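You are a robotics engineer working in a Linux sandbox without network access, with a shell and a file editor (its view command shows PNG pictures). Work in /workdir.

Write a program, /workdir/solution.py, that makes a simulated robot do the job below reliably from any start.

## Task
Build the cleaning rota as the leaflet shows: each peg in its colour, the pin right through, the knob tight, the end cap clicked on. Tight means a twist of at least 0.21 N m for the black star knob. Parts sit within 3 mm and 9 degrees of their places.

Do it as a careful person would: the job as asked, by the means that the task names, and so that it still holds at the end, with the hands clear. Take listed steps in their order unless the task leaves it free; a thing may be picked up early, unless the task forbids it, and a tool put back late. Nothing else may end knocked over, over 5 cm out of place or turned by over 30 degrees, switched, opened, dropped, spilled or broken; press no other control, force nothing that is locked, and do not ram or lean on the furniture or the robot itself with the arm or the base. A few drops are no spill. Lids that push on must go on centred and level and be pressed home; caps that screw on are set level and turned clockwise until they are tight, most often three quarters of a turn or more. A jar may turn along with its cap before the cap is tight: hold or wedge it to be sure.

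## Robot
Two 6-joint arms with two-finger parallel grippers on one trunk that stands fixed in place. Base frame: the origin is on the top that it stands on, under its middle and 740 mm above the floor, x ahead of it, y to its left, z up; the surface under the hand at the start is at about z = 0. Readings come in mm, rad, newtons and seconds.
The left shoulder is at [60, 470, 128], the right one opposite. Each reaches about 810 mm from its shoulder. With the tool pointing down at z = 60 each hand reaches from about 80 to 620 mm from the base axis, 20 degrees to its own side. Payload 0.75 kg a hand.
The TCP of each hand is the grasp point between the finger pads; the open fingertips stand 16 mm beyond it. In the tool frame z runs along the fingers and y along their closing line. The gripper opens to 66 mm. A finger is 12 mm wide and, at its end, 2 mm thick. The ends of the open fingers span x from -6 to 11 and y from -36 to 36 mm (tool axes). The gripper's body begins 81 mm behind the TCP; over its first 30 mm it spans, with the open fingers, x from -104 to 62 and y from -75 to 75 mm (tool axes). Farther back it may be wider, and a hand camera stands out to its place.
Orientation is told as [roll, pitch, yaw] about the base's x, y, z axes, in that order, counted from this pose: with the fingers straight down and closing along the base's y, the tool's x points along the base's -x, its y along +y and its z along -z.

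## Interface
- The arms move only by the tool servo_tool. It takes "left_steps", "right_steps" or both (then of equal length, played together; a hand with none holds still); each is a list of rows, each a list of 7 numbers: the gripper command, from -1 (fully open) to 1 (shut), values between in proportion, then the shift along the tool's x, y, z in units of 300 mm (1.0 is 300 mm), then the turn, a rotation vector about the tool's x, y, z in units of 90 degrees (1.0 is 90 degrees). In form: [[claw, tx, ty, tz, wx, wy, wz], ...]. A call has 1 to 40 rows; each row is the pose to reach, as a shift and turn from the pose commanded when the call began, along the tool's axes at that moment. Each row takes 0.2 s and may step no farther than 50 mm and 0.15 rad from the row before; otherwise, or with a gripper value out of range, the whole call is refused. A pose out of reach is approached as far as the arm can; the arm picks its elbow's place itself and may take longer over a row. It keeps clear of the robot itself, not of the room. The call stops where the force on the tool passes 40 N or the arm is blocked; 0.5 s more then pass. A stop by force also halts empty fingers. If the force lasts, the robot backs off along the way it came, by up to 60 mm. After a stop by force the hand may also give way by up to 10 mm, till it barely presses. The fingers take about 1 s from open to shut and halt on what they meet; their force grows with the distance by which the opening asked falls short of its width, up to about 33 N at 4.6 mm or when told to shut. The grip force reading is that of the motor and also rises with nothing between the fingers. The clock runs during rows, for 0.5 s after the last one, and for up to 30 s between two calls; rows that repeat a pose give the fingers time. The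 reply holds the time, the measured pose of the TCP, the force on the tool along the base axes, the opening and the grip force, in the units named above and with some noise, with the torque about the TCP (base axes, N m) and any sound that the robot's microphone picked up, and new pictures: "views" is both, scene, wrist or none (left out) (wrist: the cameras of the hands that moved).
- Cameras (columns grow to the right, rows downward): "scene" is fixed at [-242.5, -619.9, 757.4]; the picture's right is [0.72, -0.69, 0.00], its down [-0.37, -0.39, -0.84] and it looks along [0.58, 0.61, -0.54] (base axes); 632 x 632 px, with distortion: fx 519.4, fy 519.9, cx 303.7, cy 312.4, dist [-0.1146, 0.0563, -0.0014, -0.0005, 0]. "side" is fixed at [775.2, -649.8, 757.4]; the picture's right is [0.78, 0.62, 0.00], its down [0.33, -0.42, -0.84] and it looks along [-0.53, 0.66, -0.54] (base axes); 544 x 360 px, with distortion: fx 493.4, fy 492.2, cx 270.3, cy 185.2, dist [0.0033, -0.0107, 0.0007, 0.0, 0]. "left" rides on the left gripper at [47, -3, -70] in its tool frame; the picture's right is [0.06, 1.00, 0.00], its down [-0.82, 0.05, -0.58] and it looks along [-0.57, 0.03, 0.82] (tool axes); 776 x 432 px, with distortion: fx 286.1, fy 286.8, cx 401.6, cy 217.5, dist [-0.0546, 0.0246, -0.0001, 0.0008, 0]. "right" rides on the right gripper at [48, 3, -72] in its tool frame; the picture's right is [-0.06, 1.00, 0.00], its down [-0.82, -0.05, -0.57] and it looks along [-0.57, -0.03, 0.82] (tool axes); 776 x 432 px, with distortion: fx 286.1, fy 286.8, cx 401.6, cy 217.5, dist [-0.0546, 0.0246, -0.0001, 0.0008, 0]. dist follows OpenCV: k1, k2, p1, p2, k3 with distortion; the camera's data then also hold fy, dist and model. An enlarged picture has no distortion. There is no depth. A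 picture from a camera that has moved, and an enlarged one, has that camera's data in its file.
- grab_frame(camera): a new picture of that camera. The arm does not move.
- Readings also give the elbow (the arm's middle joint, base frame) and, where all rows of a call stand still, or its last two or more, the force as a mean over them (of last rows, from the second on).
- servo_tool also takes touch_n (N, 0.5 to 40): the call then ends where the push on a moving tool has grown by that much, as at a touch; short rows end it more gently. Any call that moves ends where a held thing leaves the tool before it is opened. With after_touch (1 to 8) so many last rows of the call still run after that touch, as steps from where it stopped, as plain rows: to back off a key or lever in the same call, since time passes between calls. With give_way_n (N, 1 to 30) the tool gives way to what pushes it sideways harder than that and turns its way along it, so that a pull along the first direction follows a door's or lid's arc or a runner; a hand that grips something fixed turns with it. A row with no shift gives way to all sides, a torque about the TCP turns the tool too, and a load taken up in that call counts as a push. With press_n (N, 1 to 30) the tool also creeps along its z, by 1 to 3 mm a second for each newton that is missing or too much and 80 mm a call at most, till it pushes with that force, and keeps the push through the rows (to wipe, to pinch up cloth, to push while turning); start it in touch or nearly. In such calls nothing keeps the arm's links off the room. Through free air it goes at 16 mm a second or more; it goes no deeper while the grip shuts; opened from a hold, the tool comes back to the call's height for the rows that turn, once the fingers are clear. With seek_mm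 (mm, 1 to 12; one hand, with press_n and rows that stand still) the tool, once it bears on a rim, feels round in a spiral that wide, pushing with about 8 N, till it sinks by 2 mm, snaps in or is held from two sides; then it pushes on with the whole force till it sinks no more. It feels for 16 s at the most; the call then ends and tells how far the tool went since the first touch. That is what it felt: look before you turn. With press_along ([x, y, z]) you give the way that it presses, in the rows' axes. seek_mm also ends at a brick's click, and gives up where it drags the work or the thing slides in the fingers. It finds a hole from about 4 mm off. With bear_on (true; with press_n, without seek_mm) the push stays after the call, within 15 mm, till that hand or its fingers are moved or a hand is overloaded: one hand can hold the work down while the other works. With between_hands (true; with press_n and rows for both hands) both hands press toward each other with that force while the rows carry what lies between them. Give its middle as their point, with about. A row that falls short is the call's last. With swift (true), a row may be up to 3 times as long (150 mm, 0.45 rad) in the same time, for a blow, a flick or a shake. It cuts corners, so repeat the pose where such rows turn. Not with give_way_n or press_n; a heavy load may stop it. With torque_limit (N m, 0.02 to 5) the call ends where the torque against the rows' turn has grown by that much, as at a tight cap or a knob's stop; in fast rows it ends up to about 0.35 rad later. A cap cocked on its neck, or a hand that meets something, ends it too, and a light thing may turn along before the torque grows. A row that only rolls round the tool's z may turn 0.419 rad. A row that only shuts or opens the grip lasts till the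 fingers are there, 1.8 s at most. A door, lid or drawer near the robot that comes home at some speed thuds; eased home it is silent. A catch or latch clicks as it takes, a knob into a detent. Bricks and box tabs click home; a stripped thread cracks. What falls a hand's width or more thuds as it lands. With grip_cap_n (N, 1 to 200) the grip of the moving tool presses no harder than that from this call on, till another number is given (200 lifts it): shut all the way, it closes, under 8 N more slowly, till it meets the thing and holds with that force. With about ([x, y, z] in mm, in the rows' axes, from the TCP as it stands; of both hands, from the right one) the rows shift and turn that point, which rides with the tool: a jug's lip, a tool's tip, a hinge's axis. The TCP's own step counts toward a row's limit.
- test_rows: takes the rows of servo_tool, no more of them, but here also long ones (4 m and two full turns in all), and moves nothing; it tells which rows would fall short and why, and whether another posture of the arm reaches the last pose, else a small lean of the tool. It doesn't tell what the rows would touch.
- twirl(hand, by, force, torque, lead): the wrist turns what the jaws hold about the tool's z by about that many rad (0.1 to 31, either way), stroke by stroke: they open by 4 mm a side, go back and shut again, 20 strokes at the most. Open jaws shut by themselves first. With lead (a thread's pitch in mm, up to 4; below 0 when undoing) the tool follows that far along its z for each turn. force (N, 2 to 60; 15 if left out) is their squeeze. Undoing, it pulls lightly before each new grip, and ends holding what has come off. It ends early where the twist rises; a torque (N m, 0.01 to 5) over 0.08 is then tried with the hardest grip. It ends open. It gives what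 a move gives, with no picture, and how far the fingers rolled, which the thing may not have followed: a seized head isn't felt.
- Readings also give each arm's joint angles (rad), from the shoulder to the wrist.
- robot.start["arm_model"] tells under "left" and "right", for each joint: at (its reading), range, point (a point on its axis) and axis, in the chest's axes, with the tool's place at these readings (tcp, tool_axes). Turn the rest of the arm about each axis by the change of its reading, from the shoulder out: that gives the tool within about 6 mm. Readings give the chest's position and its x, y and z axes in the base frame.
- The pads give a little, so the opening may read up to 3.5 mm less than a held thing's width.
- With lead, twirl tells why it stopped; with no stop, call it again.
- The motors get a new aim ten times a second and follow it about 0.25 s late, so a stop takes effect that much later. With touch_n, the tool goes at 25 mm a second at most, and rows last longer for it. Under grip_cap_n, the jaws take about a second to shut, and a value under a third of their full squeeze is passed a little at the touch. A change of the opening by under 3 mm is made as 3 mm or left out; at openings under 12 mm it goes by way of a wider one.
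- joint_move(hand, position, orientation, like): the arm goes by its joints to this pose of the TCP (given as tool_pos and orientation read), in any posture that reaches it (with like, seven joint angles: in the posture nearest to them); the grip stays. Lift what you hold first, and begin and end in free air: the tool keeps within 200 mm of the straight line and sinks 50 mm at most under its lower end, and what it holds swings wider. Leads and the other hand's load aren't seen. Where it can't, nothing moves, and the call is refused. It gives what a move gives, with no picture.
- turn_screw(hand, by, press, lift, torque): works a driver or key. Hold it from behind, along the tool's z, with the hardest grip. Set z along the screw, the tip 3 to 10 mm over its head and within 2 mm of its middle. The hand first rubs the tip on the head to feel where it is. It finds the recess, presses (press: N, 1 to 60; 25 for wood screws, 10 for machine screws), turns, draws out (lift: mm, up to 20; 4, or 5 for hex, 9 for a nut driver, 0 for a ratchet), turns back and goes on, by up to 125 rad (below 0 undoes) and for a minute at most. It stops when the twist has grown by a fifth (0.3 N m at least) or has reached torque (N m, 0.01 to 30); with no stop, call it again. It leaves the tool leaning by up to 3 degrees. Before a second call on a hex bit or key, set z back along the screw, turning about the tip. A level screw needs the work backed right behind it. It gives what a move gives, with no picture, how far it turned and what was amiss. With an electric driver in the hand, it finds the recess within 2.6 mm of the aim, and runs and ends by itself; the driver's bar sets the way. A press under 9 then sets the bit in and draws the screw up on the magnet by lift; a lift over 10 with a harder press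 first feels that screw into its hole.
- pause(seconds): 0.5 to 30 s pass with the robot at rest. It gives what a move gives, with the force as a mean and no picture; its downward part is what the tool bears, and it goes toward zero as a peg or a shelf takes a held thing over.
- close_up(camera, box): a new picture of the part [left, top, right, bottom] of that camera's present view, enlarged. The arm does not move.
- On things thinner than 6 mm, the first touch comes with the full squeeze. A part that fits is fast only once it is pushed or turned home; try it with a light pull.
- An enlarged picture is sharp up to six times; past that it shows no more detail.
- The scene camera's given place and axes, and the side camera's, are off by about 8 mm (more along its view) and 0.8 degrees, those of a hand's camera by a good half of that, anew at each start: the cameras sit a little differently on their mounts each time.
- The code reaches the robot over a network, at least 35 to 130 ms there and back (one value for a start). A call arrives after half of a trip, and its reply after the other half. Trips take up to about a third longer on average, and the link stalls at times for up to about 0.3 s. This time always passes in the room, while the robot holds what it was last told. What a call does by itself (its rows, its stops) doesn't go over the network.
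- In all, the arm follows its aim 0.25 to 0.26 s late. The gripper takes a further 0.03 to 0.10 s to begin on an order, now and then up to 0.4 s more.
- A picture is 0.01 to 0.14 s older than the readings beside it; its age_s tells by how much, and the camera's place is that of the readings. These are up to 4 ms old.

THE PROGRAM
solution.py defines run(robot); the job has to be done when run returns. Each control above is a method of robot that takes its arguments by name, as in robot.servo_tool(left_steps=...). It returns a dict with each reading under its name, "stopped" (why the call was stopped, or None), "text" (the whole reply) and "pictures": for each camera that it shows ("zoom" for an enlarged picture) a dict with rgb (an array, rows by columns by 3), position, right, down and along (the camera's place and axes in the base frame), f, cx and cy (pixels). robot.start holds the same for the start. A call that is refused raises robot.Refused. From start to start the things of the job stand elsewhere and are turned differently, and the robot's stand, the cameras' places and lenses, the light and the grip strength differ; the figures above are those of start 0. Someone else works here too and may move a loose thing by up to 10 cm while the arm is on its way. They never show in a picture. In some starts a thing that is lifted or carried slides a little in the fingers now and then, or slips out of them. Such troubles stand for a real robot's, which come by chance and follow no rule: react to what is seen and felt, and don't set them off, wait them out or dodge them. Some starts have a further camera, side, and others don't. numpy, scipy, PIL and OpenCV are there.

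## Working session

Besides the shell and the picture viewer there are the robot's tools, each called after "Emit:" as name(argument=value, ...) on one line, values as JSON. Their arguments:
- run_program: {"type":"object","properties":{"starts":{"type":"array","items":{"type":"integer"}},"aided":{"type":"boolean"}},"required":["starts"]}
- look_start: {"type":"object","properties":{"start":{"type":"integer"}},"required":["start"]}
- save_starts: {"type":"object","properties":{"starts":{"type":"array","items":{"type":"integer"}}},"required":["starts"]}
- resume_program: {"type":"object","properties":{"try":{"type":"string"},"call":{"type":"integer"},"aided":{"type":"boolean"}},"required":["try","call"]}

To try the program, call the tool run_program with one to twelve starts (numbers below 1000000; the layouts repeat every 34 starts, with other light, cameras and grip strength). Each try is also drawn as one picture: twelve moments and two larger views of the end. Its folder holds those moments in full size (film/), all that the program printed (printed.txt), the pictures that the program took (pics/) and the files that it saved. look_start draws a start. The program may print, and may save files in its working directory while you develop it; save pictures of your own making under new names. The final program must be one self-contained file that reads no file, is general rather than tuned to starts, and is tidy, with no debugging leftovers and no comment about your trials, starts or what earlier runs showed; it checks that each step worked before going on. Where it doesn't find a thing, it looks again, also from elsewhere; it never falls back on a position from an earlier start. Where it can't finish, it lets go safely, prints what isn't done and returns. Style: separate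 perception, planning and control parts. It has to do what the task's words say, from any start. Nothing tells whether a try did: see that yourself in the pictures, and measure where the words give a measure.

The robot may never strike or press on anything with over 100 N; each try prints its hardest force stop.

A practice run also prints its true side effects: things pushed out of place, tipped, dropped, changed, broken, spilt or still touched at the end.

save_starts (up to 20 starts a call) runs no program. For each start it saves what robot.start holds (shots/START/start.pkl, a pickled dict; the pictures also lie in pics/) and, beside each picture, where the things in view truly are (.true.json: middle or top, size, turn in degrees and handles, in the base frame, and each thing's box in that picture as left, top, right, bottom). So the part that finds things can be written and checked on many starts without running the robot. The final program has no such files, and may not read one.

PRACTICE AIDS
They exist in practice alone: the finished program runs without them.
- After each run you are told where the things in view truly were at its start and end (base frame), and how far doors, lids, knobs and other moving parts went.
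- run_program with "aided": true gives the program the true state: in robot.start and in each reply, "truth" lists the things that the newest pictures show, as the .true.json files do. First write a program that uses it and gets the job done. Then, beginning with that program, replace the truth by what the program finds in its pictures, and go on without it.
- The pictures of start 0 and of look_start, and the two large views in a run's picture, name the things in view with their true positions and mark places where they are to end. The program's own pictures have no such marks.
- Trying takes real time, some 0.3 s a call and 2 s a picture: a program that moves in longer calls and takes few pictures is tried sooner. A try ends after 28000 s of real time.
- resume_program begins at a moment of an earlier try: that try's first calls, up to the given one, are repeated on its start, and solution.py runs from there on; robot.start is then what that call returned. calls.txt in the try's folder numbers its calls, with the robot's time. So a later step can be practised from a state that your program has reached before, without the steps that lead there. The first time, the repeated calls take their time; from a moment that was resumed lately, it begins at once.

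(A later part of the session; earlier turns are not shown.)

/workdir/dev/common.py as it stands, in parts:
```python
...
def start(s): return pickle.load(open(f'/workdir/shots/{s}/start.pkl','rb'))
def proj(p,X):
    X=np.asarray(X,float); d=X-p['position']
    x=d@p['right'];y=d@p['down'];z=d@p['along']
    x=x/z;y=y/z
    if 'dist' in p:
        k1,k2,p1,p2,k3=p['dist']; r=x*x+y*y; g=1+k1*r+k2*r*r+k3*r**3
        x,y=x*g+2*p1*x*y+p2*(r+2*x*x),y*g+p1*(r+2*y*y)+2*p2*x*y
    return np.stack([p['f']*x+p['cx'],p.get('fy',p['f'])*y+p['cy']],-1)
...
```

```bash
cd /workdir; mkdir -p src; cat > src/10_geometry.py <<'EOF'
# ======================================================================================
# Geometry and kinematics (lengths in mm, angles in rad, poses as 4 x 4 matrices)
# ======================================================================================

UP = np.array([0.0, 0.0, 1.0])
TOOL_DOWN = np.diag([-1.0, 1.0, -1.0])


def unit(v):
    v = np.asarray(v, float)
    return v / np.maximum(np.linalg.norm(v, axis=-1, keepdims=True), 1e-12)


def length(v):
    return np.linalg.norm(v, axis=-1)


def wrap(angle):
    return (angle + np.pi) % (2 * np.pi) - np.pi


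def heading(v):
    return np.arctan2(v[..., 1], v[..., 0])


def rot(axis, angle):
    """Rotation matrices about a coordinate axis (0, 1 or 2)."""
    angle = np.asarray(angle, float)
    i, j = (axis + 1) % 3, (axis + 2) % 3
    m = np.zeros(angle.shape + (3, 3))
    m[..., axis, axis] = 1
    m[..., i, i] = m[..., j, j] = np.cos(angle)
    m[..., j, i] = np.sin(angle)
    m[..., i, j] = -m[..., j, i]
    return m


def rot_of(vector):
    return cv2.Rodrigues(np.asarray(vector, float))[0]


def vector_of(rotation):
    return Rotation.from_matrix(rotation).as_rotvec()


def rot_between(a, b):
    """The smallest rotation that takes direction a to direction b."""
    axis = np.cross(a, b)
    return rot_of(unit(axis) * np.arctan2(length(axis), np.dot(a, b)))


def pose(position=(0, 0, 0), rotation=np.eye(3)):
    position, rotation = np.asarray(position, float), np.asarray(rotation, float)
    m = np.zeros(np.broadcast_shapes(position.shape[:-1], rotation.shape[:-2]) + (4, 4))
    m[..., :3, :3], m[..., :3, 3], m[..., 3, 3] = rotation, position, 1
    return m


def inverse(p):
    back = np.swapaxes(p[..., :3, :3], -1, -2)
    return pose(-(back @ p[..., :3, 3:])[..., 0], back)


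def apply(p, points):
    return np.asarray(points, float) @ p[:3, :3].T + p[:3, 3]


def shifted(p, shift):
    return pose(p[..., :3, 3] + shift, p[..., :3, :3])


def turned(p, rotation, about):
    """Pose p after a rotation about a point, both given in p's parent frame."""
    return pose(about - rotation @ about, rotation) @ p


def blend(a, b, share):
    turn = vector_of(b[:3, :3] @ a[:3, :3].T)
    return pose(a[:3, 3] + share * (b[:3, 3] - a[:3, 3]), rot_of(share * turn) @ a[:3, :3])


class Chain:
    """Closed-form kinematics of one arm: waist, shoulder, elbow and a spherical wrist."""

    JOINTS = [0, 1, 3, 4, 5, 6]

    def __init__(self, model, chest):
        at, limits, point, axis = (np.array(model[key])[self.JOINTS]
                                   for key in ("at", "range", "point", "axis"))
        upper, fore, hand = point[2] - point[1], point[4] - point[2], model["tcp"] - point[4]
        self.sign = np.sign([axis[0, 2], 1, 1, axis[3] @ fore, 1, axis[5] @ hand])
        self.low, self.high = np.sort(limits * self.sign[:, None]).T
        self.shoulder = point[1] + np.round(chest)
        self.upper, self.fore, self.hand = length(upper), length(fore), length(hand)
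        self.bend = np.arctan2(upper @ np.cross(axis[1], UP), upper[2]) - at[1]

    def skeleton(self, q):
        """Elbow, wrist, the six joint axes and the tool's pose."""
        q = np.moveaxis(np.asarray(q, float), -1, 0)
        waist = rot(2, q[0])
        elbow = self.shoulder + self.upper * (waist @ rot(1, q[1] + self.bend))[..., 2]
        fore = waist @ rot(1, q[1] + q[2] - np.pi / 2) @ rot(0, q[3])
        wrist = elbow + self.fore * fore[..., 0]
        tool = fore @ rot(1, q[4] + np.pi / 2) @ rot(2, q[5])
        axes = np.stack([waist[..., 2], waist[..., 1], waist[..., 1],
                         fore[..., 0], fore[..., 1], tool[..., 2]], -2)
        return elbow, wrist, axes, pose(wrist + self.hand * tool[..., 2], tool)

    def forward(self, q):
        return self.skeleton(q)[3]

    def jacobian(self, q, point=(0, 0, 0)):
        """Shift of a point of the tool (rows 0-2) and turn of the tool (rows 3-5) per joint."""
        elbow, wrist, axes, tool = self.skeleton(q)
        pivots = np.array([self.shoulder, self.shoulder, elbow, wrist, wrist, wrist])
        return np.vstack([np.cross(axes, apply(tool, point) - pivots).T, axes.T])

    def load(self, q):
        """Rough torque of the arm's own weight about each joint, in N m."""
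        elbow, wrist, axes, tool = self.skeleton(q)
        hand = wrist + 100 * tool[..., :3, 2] - 15 * tool[..., :3, 0]
        at_wrist = 0.96 * (hand - wrist)
        at_elbow = at_wrist + 1.42 * (wrist - elbow)
        at_shoulder = at_elbow + 2.25 * (elbow - self.shoulder)
        moments = np.stack([at_shoulder] * 2 + [at_elbow] + [at_wrist] * 3, -2)
        return 9.81e-3 * (np.cross(moments, -UP) * axes).sum(-1)

    def solve(self, tool):
        """Joint angles with the elbow up and the wrist bent forward; NaN where out of reach."""
        reach = tool[..., :3, 3] - self.hand * tool[..., :3, 2] - self.shoulder
        far = length(reach)
        with np.errstate(invalid="ignore"):
            lift = np.arccos((self.upper ** 2 + far ** 2 - self.fore ** 2) / (2 * self.upper * far))
            drop = np.arccos((self.fore ** 2 + far ** 2 - self.upper ** 2) / (2 * self.fore * far))
        waist, slope = heading(reach), np.arccos(reach[..., 2] / far)
        fore = rot(2, waist) @ rot(1, slope + drop - np.pi / 2)
        m = np.swapaxes(fore, -1, -2) @ tool[..., :3, :3]
        shoulder = slope - lift - self.bend
        return np.stack([waist, shoulder, slope + drop - shoulder,
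                         np.arctan2(m[..., 1, 2], -m[..., 2, 2]),
                         np.arccos(np.clip(m[..., 0, 2], -1, 1)),
                         np.arctan2(m[..., 0, 1], -m[..., 0, 0])], -1)

    def read(self, angles, position, orientation):
        """Joint angles, sharpened with the tool's pose, which is reported more finely."""
        q = np.array(angles)[self.JOINTS] * self.sign
        tool = self.forward(q)
        rotation = Rotation.from_euler("xyz", orientation).as_matrix() @ TOOL_DOWN
        miss = np.r_[position - tool[:3, 3], vector_of(rotation @ tool[:3, :3].T), np.zeros(6)]
        noise = np.repeat([0.12, 7e-4, 6e-4, 6e-4], 3)
        rows = np.vstack([self.jacobian(q), np.eye(6)]) / noise[:, None]
        return q + np.linalg.lstsq(rows, miss / noise, rcond=None)[0]


EOF
cat > src/00_head.py <<'EOF'
"""Builds the cleaning rota as its leaflet shows."""

import cv2
import numpy as np
from scipy.spatial.transform import Rotation

EOF
cat > dev/logwrap.py <<'EOF'

import pickle as _pk, time as _tm, traceback as _tb
TAG = ['']
class _Log:
    def __init__(s, robot):
        s._r = robot; s.start = robot.start; s.Refused = robot.Refused
        s.log = [('start', {}, s._strip(robot.start), '')]
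    def _strip(s, r):
        d = {k: v for k, v in r.items() if k != 'pictures'}
        d['pictures'] = {c: {k: v for k, v in p.items() if k != 'rgb'} for c, p in r.get('pictures', {}).items()}
        d['wall'] = _tm.time(); d['cpu'] = _tm.process_time()
        return d
    def __getattr__(s, name):
        f = getattr(s._r, name)
        def g(**kw):
            r = f(**kw); s.log.append((name, kw, s._strip(r), TAG[0])); return r
        return g
_run = run
def run(robot):
    global LOG
    LOG = _Log(robot)
    try: _run(LOG)
    except Exception: print(_tb.format_exc()[-900:])
    finally: _pk.dump(LOG.log, open('log.pkl', 'wb'))
EOF
cat > dev/exp1.py <<'EOF'
class A0:
    def __init__(s, robot, side):
        s.robot, s.side = robot, side
        s.chain = Chain(robot.start['arm_model'][side], robot.start['chest position'])
        s.take(robot.start); s.cmd = s.q.copy(); s.claw = -1.0
    def take(s, r):
        s.r = r
        s.q = s.chain.read(r[s.side+'_joint angles'], r[s.side+'_tool_pos'], r[s.side+'_orientation'])
    def send(s, qs, **kw):
        for k in range(0, len(qs), 40):
            part = qs[k:k+40]
            rel = inverse(s.chain.forward(s.cmd)) @ s.chain.forward(np.array(part))
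            rows = [[float(v) for v in (s.claw, *(m[:3, 3]/300), *(vector_of(m[:3, :3])/(np.pi/2)))] for m in rel]
            r = s.robot.servo_tool(**{s.side+'_steps': rows}, **(kw if k+40 >= len(qs) else {}))
            s.cmd = np.array(part[-1]); s.take(r)
            if r['stopped']: print('STOP', r['stopped'])
        return r
    def go(s, q, hold=1, **kw):
        if q.ndim == 2: q = s.chain.solve(q)
        assert np.isfinite(q).all()
        u = np.linspace(0, 1, 30)[:, None]
        T = s.chain.forward(s.cmd+u*(q-s.cmd))
        a = length(vector_of(T[1:, :3, :3] @ T[:-1, :3, :3].transpose(0, 2, 1)))
        if a.sum() > 2.8:
            s.go((s.cmd+q)/2, 0); return s.go(q, hold, **kw)
        n = max(1, int(np.ceil(29*max(length(np.diff(T[:, :3, 3], axis=0)).max()/46, a.max()/0.14))))
        u = np.r_[np.arange(1, n)/n, 1-0.3/n, [1]*(1+hold)][:, None]
        return s.send(list(s.cmd+u*(q-s.cmd)), **kw)
def station(ch, az, r, z, lean, side, roll):
    az, lean, side, roll = np.radians([az, lean, side, roll])
    return pose(ch.shoulder*[1, 1, 0]+rot(2, az)@[r, 0, z], rot(2, az)@rot(1, -lean)@rot(0, side)@rot(2, roll)@TOOL_DOWN)
EOF
cd dev; cat > cover.py <<'EOF'
exec(open('../src/00_head.py').read()+open('../src/10_geometry.py').read()+open('exp1.py').read())
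from common import *
np.set_printoptions(precision=2,suppress=True,linewidth=170)
d=start(0)
CH={h:Chain(d['arm_model'][h],d['chest position']) for h in ('left','right')}
MT={}
for h,c in CH.items():
    q=c.read(d[h+'_joint angles'],d[h+'_tool_pos'],d[h+'_orientation']);T=c.forward(q);p=d['pictures'][h]
    MT[h]=inverse(T)@pose(p['position'],np.c_[p['right'],p['down'],p['along']])
    qq=np.array([.3,.2,1.2,.5,1.,-2.]);print(c.upper,c.fore,c.hand,c.bend,c.sign,T[:3,3]-d[h+'_tool_pos'],c.solve(c.forward(qq))-qq)
mask=np.full((432,776),255,np.uint8)
cv2.fillPoly(mask,[np.array([[0,212],[322,140],[330,200],[246,432],[0,432]]),np.array([[776,225],[480,145],[470,210],[580,432],[776,432]])],0);mask[:14]=0;mask[:,:30]=0;mask[:,-30:]=0
X,Y=np.mgrid[0:680:10,-450:800:10];G=np.dstack([X,Y,0*X+15]).reshape(-1,3)
def sees(h,T):
    C=T@MT[h];p=dict(d['pictures'][h],position=C[:3,3],right=C[:3,0],down=C[:3,1],along=C[:3,2]);p.pop('dist');uv=proj(p,G)
    ok=((G-C[:3,3])@C[:3,2]>0)&(uv>=0).all(1)&(uv<[776,432]).all(1)&(length(G-C[:3,3])<520)
    ok[ok]=mask[uv[ok,1].astype(int),uv[ok,0].astype(int)]>0
    return ok
LEFT=[(-85,420,250,0,0,70),(-85,300,260,-15,0,0),(-65,430,250,0,0,-70),(-60,470,250,15,0,0),(-55,340,260,-10,15,0),(-45,500,250,25,0,0),(-40,400,250,0,-15,80),(-50,200,260,-20,0,0),(-20,240,260,0,0,-80),(-15,390,250,15,0,0),(0,300,260,-10,-15,0),(15,380,250,15,15,-70),(25,360,250,5,0,0),(45,200,260,-15,0,0),(30,250,260,0,0,70)]
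RIGHT=[(20,380,250,15,0,0),(30,260,260,0,0,70),(45,220,260,-15,0,0),(42,480,250,25,0,0),(45,400,250,0,15,-70),(55,360,260,-10,-15,0),(65,430,250,0,0,70),(80,300,260,-15,0,0),(85,400,250,0,0,-70)]
if __name__=='__main__':
  cnt=0
  for h,S in (('left',LEFT),('right',RIGHT)):
    for s in S:
        T=station(CH[h],*s);print(h,T[:3,3].round(),CH[h].solve(T));cnt=cnt+sees(h,T).astype(int)
  for row in cnt.reshape(X.shape)[::-4,::-2]: print(''.join(str(min(9,v)) for v in row))
EOF
python3 cover.py
```

```text
305.87441867537734 299.9089361789675 199.71306917675668 0.1960686844080181 [-1.  1.  1. -1.  1. -1.] [-0.06 -0.01 -0.1 ] [ 0. -0.  0.  0. -0. -0.]
305.8833274305744 300.07035841615544 199.71364500203785 0.19576763491901777 [1. 1. 1. 1. 1. 1.] [0.04 0.03 0.09] [ 0.  0.  0. -0. -0.  0.]
left [ 97.  52. 250.] [-1.48  0.22  1.21  0.    1.71 -1.22]
left [ 86. 171. 260.] [-1.48 -0.02  1.51  0.    1.91  0.  ]
left [242.  80. 250.] [-1.13  0.26  1.16  0.    1.73  1.22]
left [295.  63. 250.] [-1.05  0.21  1.25 -0.    1.42  0.  ]
left [255. 191. 260.] [-1.1   0.06  1.42  0.25  1.86 -0.07]
left [414. 116. 250.] [-0.79  0.19  1.31 -0.    1.2  -0.  ]
left [366. 213. 250.] [-0.57  0.15  1.33 -0.26  1.69 -1.3 ]
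left [189. 317. 260.] [-0.87 -0.3   1.82  0.    1.97  0.  ]
left [286. 388. 260.] [-0.35 -0.39  1.85  0.    1.68  1.4 ]
left [437. 369. 250.] [-0.26 -0.07  1.6   0.    1.35 -0.  ]
left [360. 470. 260.] [ 0.15 -0.07  1.58 -0.24  1.84  0.09]
left [427. 568. 250.] [ 0.11 -0.08  1.64  0.3   1.38  1.  ]
left [386. 622. 250.] [ 0.44 -0.05  1.56  0.    1.54 -0.  ]
left [201. 611. 260.] [ 0.79 -0.35  1.85 -0.    1.91 -0.  ]
left [277. 595. 260.] [ 0.52 -0.36  1.83  0.    1.67 -1.22]
right [ 417. -340.  250.] [ 0.35 -0.1   1.64  0.    1.34  0.  ]
right [ 285. -340.  260.] [ 0.52 -0.32  1.8   0.    1.67 -1.22]
right [ 216. -314.  260.] [ 0.79 -0.29  1.79 -0.    1.9   0.  ]
right [ 417. -149.  250.] [ 0.73  0.12  1.41  0.    1.18 -0.  ]
right [ 343. -187.  250.] [0.66 0.15 1.33 0.26 1.69 1.12]
right [ 266. -175.  260.] [ 1.09  0.13  1.33 -0.25  1.88  0.06]
right [242. -80. 250.] [ 1.13  0.26  1.16  0.    1.73 -1.22]
right [ 112. -175.  260.] [ 1.4  -0.02  1.52 -0.    1.91 -0.  ]
right [ 95. -72. 250.] [1.48 0.14 1.32 0.   1.68 1.22]
222223233223222223345554454222122233311223321123333443333311000
233344422333333433455556655432123333332333333223444444443221110
333334444233334555556777654431223454443344444424354444334431222
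134433444323455555667777644432334566677665444445545443344433332
223443334434555666687765433433246777889876667656544544444433333
112344333344443345666665444445678899999987888867656776555433221
111233433443322323455555344578899999999999999998778888655331100
222334445543222332244456655566788999999999999999877667643320000
222233453344333444233444566677887999999999999999667775443310001
333333333333344444544323556677776798899989999995556665443110111
322222333334444444563244655556665445668889778766556665544343221
222222222222322222234444456665445455557788876665556665554444333
111122222222222332333444455655666566666778888887675455554444332
111000112222222123333444455546888887765678888888775554434444311
100011112222211001333345345555677887778778878889887777544421000
011111112221111001112222134555557766666775577898886665432211100
111111112211111101111123223445665444444633444457776545321111100
```

```bash
cd /workdir; (cat src/00_head.py src/10_geometry.py dev/exp1.py; grep -E '^(LEFT|RIGHT)=' dev/cover.py; cat <<'EOF'
def run(robot):
    L, R = A0(robot, 'left'), A0(robot, 'right')
    R.go(station(R.chain, *RIGHT[0]))
    for A, S in ((L, LEFT), (R, RIGHT)):
        for i, s in enumerate(S):
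            TAG[0] = 'survey'
            A.go(station(A.chain, *s), views='wrist')
            if i == 7:
                TAG[0] = 'finger'
                A.claw = 0.3; A.send([A.cmd], views='wrist'); A.claw = -1.0; A.send([A.cmd])
    R.go(station(R.chain, *RIGHT[2]))
    rng = np.random.default_rng(int(robot.start['left_tool_pos'][0]*10))
    for r in (rng.uniform(200, 350), rng.uniform(350, 520)):
        TAG[0] = 'go'
        L.go(station(L.chain, -60, r, 150, 0, 0, 0))
        TAG[0] = 'fric'
        sg = np.ones(6)
        for k in range(28):
            sg = sg*np.where(rng.random(6) < 0.25, -1, 1)
            L.send([L.cmd+sg*np.array([3, 10, 7, 4, 4, 5])*1e-3*np.exp(rng.uniform(np.log(0.15), np.log(4), 6))]*(1+k % 2))
    TAG[0] = 'still'
    for k in range(3): L.send([L.cmd])
EOF
cat dev/logwrap.py) > solution.py
```

```text
(no output)
```

Emit:
run_program(starts=[0,1,2,3,4,5,8,16,17,19,26,27], aided=true)

```text
start 0: the program ran to its end; ended at 134 s after 91 calls; force stops 0; side effects: rt peg yellow is still touched; picture: runs/005_start0/film.png
truly, at the start (base frame, mm): rota board middle [328.0, 367.0, 55.0], turned -89.0 degrees; flat spacer middle [160.0, -46.0, 4.0], turned -175.0 degrees; rota disc middle [236.0, 622.0, 14.0], turned -61.0 degrees; red room peg middle [321.0, 72.0, 26.0], turned -90.0 degrees; orange room peg middle [369.0, 118.0, 26.0], turned -90.0 degrees; yellow room peg middle [321.0, 164.0, 26.0], turned -90.0 degrees; green room peg middle [333.0, -40.0, 20.0], turned 119.0 degrees; blue room peg middle [369.0, 72.0, 26.0], turned -90.0 degrees; purple room peg middle [267.0, 210.0, 20.0], turned 39.0 degrees; black room peg middle [320.0, 207.0, 20.0], turned 96.0 degrees; white room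 peg middle [369.0, 26.0, 26.0], turned -90.0 degrees; red pointer middle [430.0, 675.0, 4.0], turned -118.0 degrees; lock pin middle [415.0, -35.0, 7.0], turned 80.0 degrees; tall collar middle [251.0, 167.0, 10.0], turned -4.0 degrees; title plate middle [430.0, 124.0, 31.0], turned -90.0 degrees; black star knob middle [226.0, 53.0, 8.0], turned 11.0 degrees
truly, at the end (base frame, mm): rota board middle [328.0, 367.0, 55.0], turned -89.0 degrees; flat spacer middle [160.0, -46.0, 4.0], turned -175.0 degrees; rota disc middle [236.0, 622.0, 14.0], turned -61.0 degrees; red room peg middle [321.0, 72.0, 26.0], turned -90.0 degrees; orange room peg middle [369.0, 118.0, 26.0], turned -90.0 degrees; yellow room peg middle [321.0, 164.0, 26.0], turned -89.0 degrees; green room peg middle [333.0, -40.0, 20.0], turned 119.0 degrees; blue room peg middle [369.0, 72.0, 26.0], turned -90.0 degrees; purple room peg middle [267.0, 210.0, 20.0], turned 39.0 degrees; black room peg middle [320.0, 207.0, 20.0], turned 96.0 degrees; white room peg middle [369.0, 26.0, 26.0], turned -90.0 degrees; red pointer middle [430.0, 675.0, 4.0], turned -118.0 degrees; lock pin middle [415.0, -35.0, 7.0], turned 80.0 degrees; tall collar middle [251.0, 167.0, 10.0], turned -4.0 degrees; title plate middle [430.0, 124.0, 31.0], turned -90.0 degrees; black star knob middle [226.0, 53.0, 8.0], turned 11.0 degrees

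start 1: the program ran to its end; ended at 133 s after 91 calls; force stops 0; side effects: none; picture: runs/005_start1/film.png
truly, at the start (base frame, mm): rota board middle [304.0, 385.0, 55.0], turned -102.0 degrees; flat spacer middle [35.0, 247.0, 4.0], turned 137.0 degrees; rota disc middle [209.0, 649.0, 14.0], turned 149.0 degrees; red room peg middle [183.0, 61.0, 20.0], turned 174.0 degrees; orange room peg middle [369.0, 118.0, 26.0], turned -90.0 degrees; yellow room peg middle [321.0, 164.0, 26.0], turned -90.0 degrees; green room peg middle [270.0, -1.0, 20.0], turned -121.0 degrees; blue room peg middle [449.0, 75.0, 20.0], turned -31.0 degrees; purple room peg middle [321.0, 118.0, 26.0], turned -90.0 degrees; black room peg middle [369.0, 164.0, 26.0], turned -90.0 degrees; white room peg middle [419.0, -35.0, 20.0], turned 152.0 degrees; red pointer middle [400.0, 607.0, 4.0], turned -85.0 degrees; lock pin middle [594.0, -26.0, 7.0], turned -138.0 degrees; tall collar middle [546.0, 57.0, 10.0], turned 122.0 degrees; title plate middle [483.0, 159.0, 31.0], turned -83.0 degrees; black star knob middle [199.0, -8.0, 8.0], turned -156.0 degrees
truly, at the end (base frame, mm): rota board middle [304.0, 385.0, 55.0], turned -102.0 degrees; flat spacer middle [35.0, 247.0, 4.0], turned 137.0 degrees; rota disc middle [209.0, 649.0, 14.0], turned 149.0 degrees; red room peg middle [183.0, 61.0, 20.0], turned 174.0 degrees; orange room peg middle [369.0, 118.0, 26.0], turned -90.0 degrees; yellow room peg middle [321.0, 164.0, 26.0], turned -90.0 degrees; green room peg middle [270.0, -1.0, 20.0], turned -121.0 degrees; blue room peg middle [449.0, 75.0, 20.0], turned -31.0 degrees; purple room peg middle [321.0, 118.0, 26.0], turned -90.0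 degrees; black room peg middle [369.0, 164.0, 26.0], turned -90.0 degrees; white room peg middle [419.0, -35.0, 20.0], turned 152.0 degrees; red pointer middle [400.0, 607.0, 4.0], turned -85.0 degrees; lock pin middle [594.0, -26.0, 7.0], turned -138.0 degrees; tall collar middle [546.0, 57.0, 10.0], turned 122.0 degrees; title plate middle [483.0, 159.0, 31.0], turned -83.0 degrees; black star knob middle [199.0, -8.0, 8.0], turned -156.0 degrees

start 2: the program ran to its end; ended at 132 s after 91 calls; force stops 0; side effects: none; picture: runs/005_start2/film.png
truly, at the start (base frame, mm): rota board middle [352.0, 108.0, 55.0], turned -79.0 degrees; flat spacer middle [578.0, -200.0, 4.0], turned -2.0 degrees; rota disc middle [253.0, 359.0, 14.0], turned 105.0 degrees; red room peg middle [321.0, -178.0, 26.0], turned -90.0 degrees; orange room peg middle [369.0, -132.0, 26.0], turned -90.0 degrees; yellow room peg middle [167.0, -42.0, 20.0], turned -128.0 degrees; green room peg middle [264.0, -89.0, 20.0], turned 48.0 degrees; blue room peg middle [369.0, -178.0, 26.0], turned -90.0 degrees; purple room peg middle [220.0, -103.0, 20.0], turned 101.0 degrees; black room peg middle [369.0, -86.0, 26.0], turned -90.0 degrees; white room peg middle [360.0, -279.0, 10.0], turned -6.0 degrees; red pointer middle [410.0, 352.0, 4.0], turned -142.0 degrees; lock pin middle [422.0, -323.0, 7.0], turned -133.0 degrees; tall collar middle [160.0, 167.0, 10.0], turned -14.0 degrees; title plate middle [467.0, -107.0, 31.0], turned -106.0 degrees; black star knob middle [194.0, -202.0, 8.0], turned -70.0 degrees
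truly, at the end (base frame, mm): rota board middle [352.0, 108.0, 55.0], turned -79.0 degrees; flat spacer middle [578.0, -200.0, 4.0], turned -2.0 degrees; rota disc middle [253.0, 359.0, 14.0], turned 105.0 degrees; red room peg middle [321.0, -178.0, 26.0], turned -90.0 degrees; orange room peg middle [369.0, -132.0, 26.0], turned -90.0 degrees; yellow room peg middle [167.0, -42.0, 20.0], turned -128.0 degrees; green room peg middle [264.0, -89.0, 20.0], turned 48.0 degrees; blue room peg middle [369.0, -178.0, 26.0], turned -90.0 degrees; purple room peg middle [220.0, -103.0, 20.0], turned 101.0 degrees; black room peg middle [369.0, -86.0, 26.0], turned -90.0 degrees; white room peg middle [360.0, -279.0, 10.0], turned -6.0 degrees; red pointer middle [410.0, 352.0, 4.0], turned -142.0 degrees; lock pin middle [422.0, -323.0, 7.0], turned -133.0 degrees; tall collar middle [160.0, 167.0, 10.0], turned -14.0 degrees; title plate middle [467.0, -107.0, 31.0], turned -106.0 degrees; black star knob middle [194.0, -202.0, 8.0], turned -70.0 degrees

start 3: the program ran to its end; ended at 134 s after 91 calls; force stops 0; side effects: none; picture: runs/005_start3/film.png
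truly, at the start (base frame, mm): rota board middle [372.0, 348.0, 55.0], turned -78.0 degrees; flat spacer middle [255.0, -9.0, 4.0], turned 168.0 degrees; rota disc middle [227.0, 599.0, 14.0], turned 78.0 degrees; red room peg middle [321.0, 72.0, 26.0], turned -90.0 degrees; orange room peg middle [369.0, 118.0, 26.0], turned -90.0 degrees; yellow room peg middle [321.0, 164.0, 26.0], turned -90.0 degrees; green room peg middle [325.0, -44.0, 20.0], turned -138.0 degrees; blue room peg middle [369.0, 72.0, 26.0], turned -90.0 degrees; purple room peg middle [321.0, 118.0, 26.0], turned -90.0 degrees; black room peg middle [369.0, 164.0, 26.0], turned -90.0 degrees; white room peg middle [474.0, -66.0, 20.0], turned 8.0 degrees; red pointer middle [370.0, 550.0, 4.0], turned 0.0 degrees; lock pin middle [607.0, 54.0, 7.0], turned -29.0 degrees; tall collar middle [222.0, 141.0, 10.0], turned 64.0 degrees; title plate middle [455.0, 132.0, 31.0], turned -94.0 degrees; black star knob middle [149.0, 54.0, 8.0], turned -165.0 degrees
truly, at the end (base frame, mm): rota board middle [372.0, 348.0, 55.0], turned -78.0 degrees; flat spacer middle [255.0, -9.0, 4.0], turned 168.0 degrees; rota disc middle [227.0, 599.0, 14.0], turned 78.0 degrees; red room peg middle [321.0, 72.0, 26.0], turned -90.0 degrees; orange room peg middle [369.0, 118.0, 26.0], turned -90.0 degrees; yellow room peg middle [321.0, 164.0, 26.0], turned -90.0 degrees; green room peg middle [325.0, -44.0, 20.0], turned -138.0 degrees; blue room peg middle [369.0, 72.0, 26.0], turned -90.0 degrees; purple room peg middle [321.0, 118.0, 26.0], turned -90.0 degrees; black room peg middle [369.0, 164.0, 26.0], turned -90.0 degrees; white room peg middle [474.0, -66.0, 20.0], turned 8.0 degrees; red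 pointer middle [370.0, 550.0, 4.0], turned 0.0 degrees; lock pin middle [607.0, 54.0, 7.0], turned -29.0 degrees; tall collar middle [222.0, 141.0, 10.0], turned 64.0 degrees; title plate middle [455.0, 132.0, 31.0], turned -94.0 degrees; black star knob middle [149.0, 54.0, 8.0], turned -165.0 degrees

start 4: the program ran to its end; ended at 135 s after 91 calls; force stops 0; side effects: none; picture: runs/005_start4/film.png
truly, at the start (base frame, mm): rota board middle [340.0, 143.0, 55.0], turned -88.0 degrees; flat spacer middle [126.0, -131.0, 4.0], turned -12.0 degrees; rota disc middle [259.0, 415.0, 14.0], turned 49.0 degrees; red room peg middle [190.0, -122.0, 20.0], turned 108.0 degrees; orange room peg middle [373.0, -72.0, 26.0], turned -87.0 degrees; yellow room peg middle [323.0, -29.0, 26.0], turned -87.0 degrees; green room peg middle [185.0, -193.0, 20.0], turned -59.0 degrees; blue room peg middle [375.0, -118.0, 26.0], turned -87.0 degrees; purple room peg middle [325.0, -75.0, 26.0], turned -87.0 degrees; black room peg middle [416.0, -16.0, 10.0], turned 92.0 degrees; white room peg middle [239.0, -113.0, 20.0], turned -7.0 degrees; red pointer middle [581.0, 398.0, 4.0], turned -103.0 degrees; lock pin middle [402.0, -230.0, 35.0], turned -89.0 degrees; tall collar middle [85.0, 53.0, 10.0], turned 103.0 degrees; title plate middle [458.0, -68.0, 31.0], turned -87.0 degrees; black star knob middle [100.0, -36.0, 8.0], turned -105.0 degrees
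truly, at the end (base frame, mm): rota board middle [340.0, 143.0, 55.0], turned -88.0 degrees; flat spacer middle [126.0, -131.0, 4.0], turned -12.0 degrees; rota disc middle [259.0, 415.0, 14.0], turned 49.0 degrees; red room peg middle [190.0, -122.0, 20.0], turned 108.0 degrees; orange room peg middle [373.0, -72.0, 26.0], turned -87.0 degrees; yellow room peg middle [323.0, -29.0, 26.0], turned -87.0 degrees; green room peg middle [185.0, -193.0, 20.0], turned -59.0 degrees; blue room peg middle [375.0, -118.0, 26.0], turned -87.0 degrees; purple room peg middle [325.0, -75.0, 26.0], turned -87.0 degrees; black room peg middle [416.0, -16.0, 10.0], turned 92.0 degrees; white room peg middle [239.0, -113.0, 20.0], turned -7.0 degrees; red pointer middle [581.0, 398.0, 4.0], turned -103.0 degrees; lock pin middle [402.0, -230.0, 35.0], turned -89.0 degrees; tall collar middle [85.0, 53.0, 10.0], turned 103.0 degrees; title plate middle [458.0, -68.0, 31.0], turned -87.0 degrees; black star knob middle [100.0, -36.0, 8.0], turned -105.0 degrees

start 5: the program ran to its end; ended at 133 s after 91 calls; force stops 0; side effects: none; picture: runs/005_start5/film.png
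truly, at the start (base frame, mm): rota board middle [335.0, 250.0, 55.0], turned -90.0 degrees; flat spacer middle [140.0, 269.0, 4.0], turned 118.0 degrees; rota disc middle [303.0, 579.0, 14.0], turned -154.0 degrees; red room peg middle [321.0, -28.0, 26.0], turned -90.0 degrees; orange room peg middle [369.0, 18.0, 26.0], turned -90.0 degrees; yellow room peg middle [315.0, 105.0, 20.0], turned 149.0 degrees; green room peg middle [214.0, -65.0, 20.0], turned -71.0 degrees; blue room peg middle [369.0, -28.0, 26.0], turned -90.0 degrees; purple room peg middle [215.0, 7.0, 10.0], turned 111.0 degrees; black room peg middle [417.0, 98.0, 20.0], turned 40.0 degrees; white room peg middle [263.0, -41.0, 20.0], turned 104.0 degrees; red pointer middle [476.0, 466.0, 4.0], turned -162.0 degrees; lock pin middle [332.0, -184.0, 7.0], turned -91.0 degrees; tall collar middle [484.0, -167.0, 10.0], turned -173.0 degrees; title plate middle [470.0, 55.0, 31.0], turned -87.0 degrees; black star knob middle [152.0, 93.0, 8.0], turned -119.0 degrees
truly, at the end (base frame, mm): rota board middle [335.0, 250.0, 55.0], turned -90.0 degrees; flat spacer middle [140.0, 269.0, 4.0], turned 118.0 degrees; rota disc middle [303.0, 579.0, 14.0], turned -154.0 degrees; red room peg middle [321.0, -28.0, 26.0], turned -90.0 degrees; orange room peg middle [369.0, 18.0, 26.0], turned -90.0 degrees; yellow room peg middle [315.0, 105.0, 20.0], turned 149.0 degrees; green room peg middle [214.0, -65.0, 20.0], turned -71.0 degrees; blue room peg middle [369.0, -28.0, 26.0], turned -90.0 degrees; purple room peg middle [215.0, 7.0, 10.0], turned 111.0 degrees; black room peg middle [417.0, 98.0, 20.0], turned 40.0 degrees; white room peg middle [263.0, -41.0, 20.0], turned 104.0 degrees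; red pointer middle [476.0, 466.0, 4.0], turned -162.0 degrees; lock pin middle [332.0, -184.0, 7.0], turned -91.0 degrees; tall collar middle [484.0, -167.0, 10.0], turned -173.0 degrees; title plate middle [470.0, 55.0, 31.0], turned -87.0 degrees; black star knob middle [152.0, 93.0, 8.0], turned -119.0 degrees

start 8: the program ran to its end; ended at 140 s after 91 calls; force stops 0; side effects: none; picture: runs/005_start8/film.png
truly, at the start (base frame, mm): rota board middle [339.0, 382.0, 55.0], turned -87.0 degrees; flat spacer middle [193.0, 86.0, 4.0], turned 45.0 degrees; rota disc middle [219.0, 670.0, 14.0], turned 113.0 degrees; red room peg middle [192.0, 32.0, 20.0], turned 78.0 degrees; orange room peg middle [372.0, 127.0, 26.0], turned -88.0 degrees; yellow room peg middle [325.0, 223.0, 10.0], turned 1.0 degrees; green room peg middle [327.0, 33.0, 26.0], turned -88.0 degrees; blue room peg middle [373.0, 81.0, 26.0], turned -88.0 degrees; purple room peg middle [324.0, 125.0, 26.0], turned -88.0 degrees; black room peg middle [370.0, 173.0, 26.0], turned -88.0 degrees; white room peg middle [378.0, -60.0, 20.0], turned 169.0 degrees; red pointer middle [453.0, 557.0, 4.0], turned 52.0 degrees; lock pin middle [587.0, -55.0, 7.0], turned 77.0 degrees; tall collar middle [178.0, 352.0, 10.0], turned 17.0 degrees; title plate middle [446.0, 166.0, 31.0], turned -105.0 degrees; black star knob middle [111.0, 133.0, 8.0], turned 12.0 degrees
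truly, at the end (base frame, mm): rota board middle [339.0, 382.0, 55.0], turned -87.0 degrees; flat spacer middle [193.0, 86.0, 4.0], turned 45.0 degrees; rota disc middle [219.0, 670.0, 14.0], turned 113.0 degrees; red room peg middle [192.0, 32.0, 20.0], turned 78.0 degrees; orange room peg middle [372.0, 127.0, 26.0], turned -88.0 degrees; yellow room peg middle [325.0, 223.0, 10.0], turned 1.0 degrees; green room peg middle [327.0, 33.0, 26.0], turned -88.0 degrees; blue room peg middle [373.0, 81.0, 26.0], turned -88.0 degrees; purple room peg middle [324.0, 125.0, 26.0], turned -88.0 degrees; black room peg middle [370.0, 173.0, 26.0], turned -88.0 degrees; white room peg middle [378.0, -60.0, 20.0], turned 169.0 degrees; red pointer middle [453.0, 557.0, 4.0], turned 52.0 degrees; lock pin middle [587.0, -55.0, 7.0], turned 77.0 degrees; tall collar middle [178.0, 352.0, 10.0], turned 17.0 degrees; title plate middle [446.0, 166.0, 31.0], turned -105.0 degrees; black star knob middle [111.0, 133.0, 8.0], turned 12.0 degrees

start 16: the program ran to its end; ended at 132 s after 91 calls; force stops 0; side effects: none; picture: runs/005_start16/film.png
truly, at the start (base frame, mm): rota board middle [333.0, 83.0, 55.0], turned -86.0 degrees; flat spacer middle [172.0, -287.0, 4.0], turned 1.0 degrees; rota disc middle [229.0, 331.0, 14.0], turned -4.0 degrees; red room peg middle [268.0, -206.0, 10.0], turned 86.0 degrees; orange room peg middle [369.0, -132.0, 26.0], turned -90.0 degrees; yellow room peg middle [179.0, -75.0, 20.0], turned 93.0 degrees; green room peg middle [293.0, -295.0, 20.0], turned -49.0 degrees; blue room peg middle [415.0, -180.0, 11.0], turned -73.0 degrees; purple room peg middle [321.0, -132.0, 26.0], turned -90.0 degrees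; black room peg middle [369.0, -86.0, 26.0], turned -90.0 degrees; white room peg middle [347.0, -292.0, 20.0], turned -66.0 degrees; red pointer middle [482.0, 368.0, 4.0], turned 50.0 degrees; lock pin middle [520.0, -330.0, 7.0], turned -101.0 degrees; tall collar middle [91.0, 114.0, 10.0], turned -72.0 degrees; title plate middle [460.0, -115.0, 31.0], turned -86.0 degrees; black star knob middle [164.0, -141.0, 8.0], turned -34.0 degrees
truly, at the end (base frame, mm): rota board middle [333.0, 83.0, 55.0], turned -86.0 degrees; flat spacer middle [172.0, -287.0, 4.0], turned 1.0 degrees; rota disc middle [229.0, 331.0, 14.0], turned -4.0 degrees; red room peg middle [268.0, -206.0, 10.0], turned 86.0 degrees; orange room peg middle [369.0, -132.0, 26.0], turned -90.0 degrees; yellow room peg middle [179.0, -75.0, 20.0], turned 93.0 degrees; green room peg middle [293.0, -295.0, 20.0], turned -49.0 degrees; blue room peg middle [415.0, -180.0, 11.0], turned -73.0 degrees; purple room peg middle [321.0, -132.0, 26.0], turned -90.0 degrees; black room peg middle [369.0, -86.0, 26.0], turned -90.0 degrees; white room peg middle [347.0, -292.0, 20.0], turned -66.0 degrees; red pointer middle [482.0, 368.0, 4.0], turned 50.0 degrees; lock pin middle [520.0, -330.0, 7.0], turned -101.0 degrees; tall collar middle [91.0, 114.0, 10.0], turned -72.0 degrees; title plate middle [460.0, -115.0, 31.0], turned -86.0 degrees; black star knob middle [164.0, -141.0, 8.0], turned -34.0 degrees

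start 17: the program ran to its end; ended at 138 s after 91 calls; force stops 0; side effects: none; picture: runs/005_start17/film.png
truly, at the start (base frame, mm): rota board middle [231.0, 222.0, 55.0], turned -13.0 degrees; flat spacer middle [466.0, 302.0, 4.0], turned 94.0 degrees; rota disc middle [253.0, 493.0, 14.0], turned 31.0 degrees; red room peg middle [165.0, 37.0, 20.0], turned -20.0 degrees; orange room peg middle [369.0, -32.0, 26.0], turned -90.0 degrees; yellow room peg middle [218.0, 21.0, 10.0], turned 127.0 degrees; green room peg middle [257.0, -153.0, 20.0], turned 149.0 degrees; blue room peg middle [369.0, -78.0, 26.0], turned -90.0 degrees; purple room peg middle [219.0, -9.0, 20.0], turned 154.0 degrees; black room peg middle [369.0, 14.0, 26.0], turned -90.0 degrees; white room peg middle [442.0, -196.0, 20.0], turned -127.0 degrees; red pointer middle [436.0, 546.0, 4.0], turned -79.0 degrees; lock pin middle [558.0, -60.0, 7.0], turned -134.0 degrees; tall collar middle [355.0, -191.0, 10.0], turned -38.0 degrees; title plate middle [458.0, 71.0, 31.0], turned -80.0 degrees; black star knob middle [169.0, -62.0, 8.0], turned -75.0 degrees
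truly, at the end (base frame, mm): rota board middle [231.0, 222.0, 55.0], turned -13.0 degrees; flat spacer middle [466.0, 302.0, 4.0], turned 94.0 degrees; rota disc middle [253.0, 493.0, 14.0], turned 31.0 degrees; red room peg middle [165.0, 37.0, 20.0], turned -20.0 degrees; orange room peg middle [369.0, -32.0, 26.0], turned -90.0 degrees; yellow room peg middle [218.0, 21.0, 10.0], turned 127.0 degrees; green room peg middle [257.0, -153.0, 20.0], turned 149.0 degrees; blue room peg middle [369.0, -78.0, 26.0], turned -90.0 degrees; purple room peg middle [219.0, -9.0, 20.0], turned 154.0 degrees; black room peg middle [369.0, 14.0, 26.0], turned -90.0 degrees; white room peg middle [442.0, -196.0, 20.0], turned -127.0 degrees; red pointer middle [436.0, 546.0, 4.0], turned -79.0 degrees; lock pin middle [558.0, -60.0, 7.0], turned -134.0 degrees; tall collar middle [355.0, -191.0, 10.0], turned -38.0 degrees; title plate middle [458.0, 71.0, 31.0], turned -80.0 degrees; black star knob middle [169.0, -62.0, 8.0], turned -75.0 degrees

start 19: the program ran to its end; ended at 135 s after 91 calls; force stops 0; side effects: none; picture: runs/005_start19/film.png
truly, at the start (base frame, mm): rota board middle [284.0, 166.0, 55.0], turned 102.0 degrees; flat spacer middle [220.0, -158.0, 4.0], turned 123.0 degrees; rota disc middle [258.0, 420.0, 14.0], turned 177.0 degrees; red room peg middle [264.0, -125.0, 10.0], turned -87.0 degrees; orange room peg middle [369.0, -73.0, 26.0], turned -91.0 degrees; yellow room peg middle [323.0, -26.0, 26.0], turned -91.0 degrees; green room peg middle [316.0, -271.0, 20.0], turned -170.0 degrees; blue room peg middle [348.0, -222.0, 10.0], turned -4.0 degrees; purple room peg middle [262.0, -24.0, 11.0], turned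 92.0 degrees; black room peg middle [371.0, -27.0, 26.0], turned -91.0 degrees; white room peg middle [518.0, -206.0, 20.0], turned -21.0 degrees; red pointer middle [438.0, 462.0, 4.0], turned -156.0 degrees; lock pin middle [536.0, -139.0, 7.0], turned 70.0 degrees; tall collar middle [193.0, -213.0, 10.0], turned -80.0 degrees; title plate middle [445.0, -76.0, 31.0], turned -79.0 degrees; black star knob middle [131.0, -70.0, 8.0], turned 161.0 degrees
truly, at the end (base frame, mm): rota board middle [284.0, 166.0, 55.0], turned 102.0 degrees; flat spacer middle [220.0, -158.0, 4.0], turned 123.0 degrees; rota disc middle [258.0, 420.0, 14.0], turned 177.0 degrees; red room peg middle [264.0, -125.0, 10.0], turned -87.0 degrees; orange room peg middle [369.0, -73.0, 26.0], turned -91.0 degrees; yellow room peg middle [323.0, -26.0, 26.0], turned -91.0 degrees; green room peg middle [316.0, -271.0, 20.0], turned -170.0 degrees; blue room peg middle [348.0, -222.0, 10.0], turned -4.0 degrees; purple room peg middle [262.0, -24.0, 11.0], turned 92.0 degrees; black room peg middle [371.0, -27.0, 26.0], turned -91.0 degrees; white room peg middle [518.0, -206.0, 20.0], turned -21.0 degrees; red pointer middle [438.0, 462.0, 4.0], turned -156.0 degrees; lock pin middle [536.0, -139.0, 7.0], turned 70.0 degrees; tall collar middle [193.0, -213.0, 10.0], turned -80.0 degrees; title plate middle [445.0, -76.0, 31.0], turned -79.0 degrees; black star knob middle [131.0, -70.0, 8.0], turned 161.0 degrees

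start 26: the program ran to its end; ended at 134 s after 91 calls; force stops 1, the hardest at 40 N; side effects: none; picture: runs/005_start26/film.png
truly, at the start (base frame, mm): rota board middle [280.0, 195.0, 55.0], turned 59.0 degrees; flat spacer middle [70.0, -140.0, 4.0], turned 5.0 degrees; rota disc middle [305.0, 489.0, 14.0], turned 35.0 degrees; red room peg middle [162.0, -89.0, 20.0], turned -164.0 degrees; orange room peg middle [375.0, -72.0, 26.0], turned -92.0 degrees; yellow room peg middle [329.0, -25.0, 26.0], turned -92.0 degrees; green room peg middle [244.0, -163.0, 20.0], turned -105.0 degrees; blue room peg middle [373.0, -118.0, 26.0], turned -92.0 degrees; purple room peg middle [249.0, -20.0, 20.0], turned 132.0 degrees; black room peg middle [377.0, -26.0, 26.0], turned -92.0 degrees; white room peg middle [371.0, -164.0, 26.0], turned -92.0 degrees; red pointer middle [454.0, 489.0, 4.0], turned -169.0 degrees; lock pin middle [402.0, -253.0, 7.0], turned -138.0 degrees; tall collar middle [598.0, -75.0, 10.0], turned -84.0 degrees; title plate middle [443.0, -73.0, 31.0], turned -87.0 degrees; black star knob middle [229.0, -105.0, 8.0], turned -28.0 degrees
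truly, at the end (base frame, mm): rota board middle [291.0, 174.0, 55.0], turned 58.0 degrees; flat spacer middle [70.0, -140.0, 4.0], turned 5.0 degrees; rota disc middle [305.0, 489.0, 14.0], turned 35.0 degrees; red room peg middle [162.0, -89.0, 20.0], turned -164.0 degrees; orange room peg middle [375.0, -72.0, 26.0], turned -92.0 degrees; yellow room peg middle [329.0, -25.0, 26.0], turned -92.0 degrees; green room peg middle [244.0, -163.0, 20.0], turned -105.0 degrees; blue room peg middle [373.0, -118.0, 26.0], turned -92.0 degrees; purple room peg middle [249.0, -20.0, 20.0], turned 132.0 degrees; black room peg middle [377.0, -26.0, 26.0], turned -92.0 degrees; white room peg middle [371.0, -164.0, 26.0], turned -92.0 degrees; red pointer middle [454.0, 489.0, 4.0], turned -169.0 degrees; lock pin middle [402.0, -253.0, 7.0], turned -138.0 degrees; tall collar middle [598.0, -75.0, 10.0], turned -84.0 degrees; title plate middle [443.0, -73.0, 31.0], turned -87.0 degrees; black star knob middle [229.0, -105.0, 8.0], turned -28.0 degrees
STOP stopped in row 2 (left hand): the force on the tool passed its limit at 40 N (the readings are from after the stop); the commanded pose is now the measured one

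start 27: the program ran to its end; ended at 135 s after 91 calls; force stops 0; side effects: none; picture: runs/005_start27/film.png
truly, at the start (base frame, mm): rota board middle [198.0, 145.0, 55.0], turned -84.0 degrees; flat spacer middle [201.0, -54.0, 4.0], turned 171.0 degrees; rota disc middle [304.0, 420.0, 14.0], turned -20.0 degrees; red room peg middle [321.0, -128.0, 26.0], turned -90.0 degrees; orange room peg middle [369.0, -82.0, 26.0], turned -90.0 degrees; yellow room peg middle [259.0, -29.0, 20.0], turned -94.0 degrees; green room peg middle [225.0, -113.0, 20.0], turned -172.0 degrees; blue room peg middle [369.0, -128.0, 26.0], turned -90.0 degrees; purple room peg middle [321.0, -82.0, 26.0], turned -90.0 degrees; black room peg middle [404.0, 41.0, 20.0], turned 32.0 degrees; white room peg middle [233.0, -236.0, 20.0], turned -120.0 degrees; red pointer middle [504.0, 376.0, 4.0], turned -23.0 degrees; lock pin middle [425.0, -182.0, 24.0], turned -172.0 degrees; tall collar middle [440.0, -237.0, 10.0], turned 75.0 degrees; title plate middle [464.0, -60.0, 31.0], turned -83.0 degrees; black star knob middle [132.0, -29.0, 8.0], turned -172.0 degrees
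truly, at the end (base frame, mm): rota board middle [198.0, 145.0, 55.0], turned -84.0 degrees; flat spacer middle [201.0, -54.0, 4.0], turned 171.0 degrees; rota disc middle [304.0, 420.0, 14.0], turned -20.0 degrees; red room peg middle [321.0, -128.0, 26.0], turned -90.0 degrees; orange room peg middle [369.0, -82.0, 26.0], turned -90.0 degrees; yellow room peg middle [259.0, -29.0, 20.0], turned -94.0 degrees; green room peg middle [225.0, -113.0, 20.0], turned -172.0 degrees; blue room peg middle [369.0, -128.0, 26.0], turned -90.0 degrees; purple room peg middle [321.0, -82.0, 26.0], turned -90.0 degrees; black room peg middle [404.0, 41.0, 20.0], turned 32.0 degrees; white room peg middle [233.0, -236.0, 20.0], turned -120.0 degrees; red pointer middle [504.0, 376.0, 4.0], turned -23.0 degrees; lock pin middle [425.0, -182.0, 24.0], turned -172.0 degrees; tall collar middle [440.0, -237.0, 10.0], turned 75.0 degrees; title plate middle [464.0, -60.0, 31.0], turned -83.0 degrees; black star knob middle [132.0, -29.0, 8.0], turned -172.0 degrees
```

```bash
cd /workdir; cp solution.py dev/sol_survey.py; ls runs; du -sh runs; df -h . | tail -1
```

```text
003_start0
004_start0
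004_start2
004_start5
005_start0
005_start1
005_start16
005_start17
005_start19
005_start2
005_start26
005_start27
005_start3
005_start4
005_start5
005_start8
393M	runs
/dev/vda        252G  2.0G   80G   3% /
```

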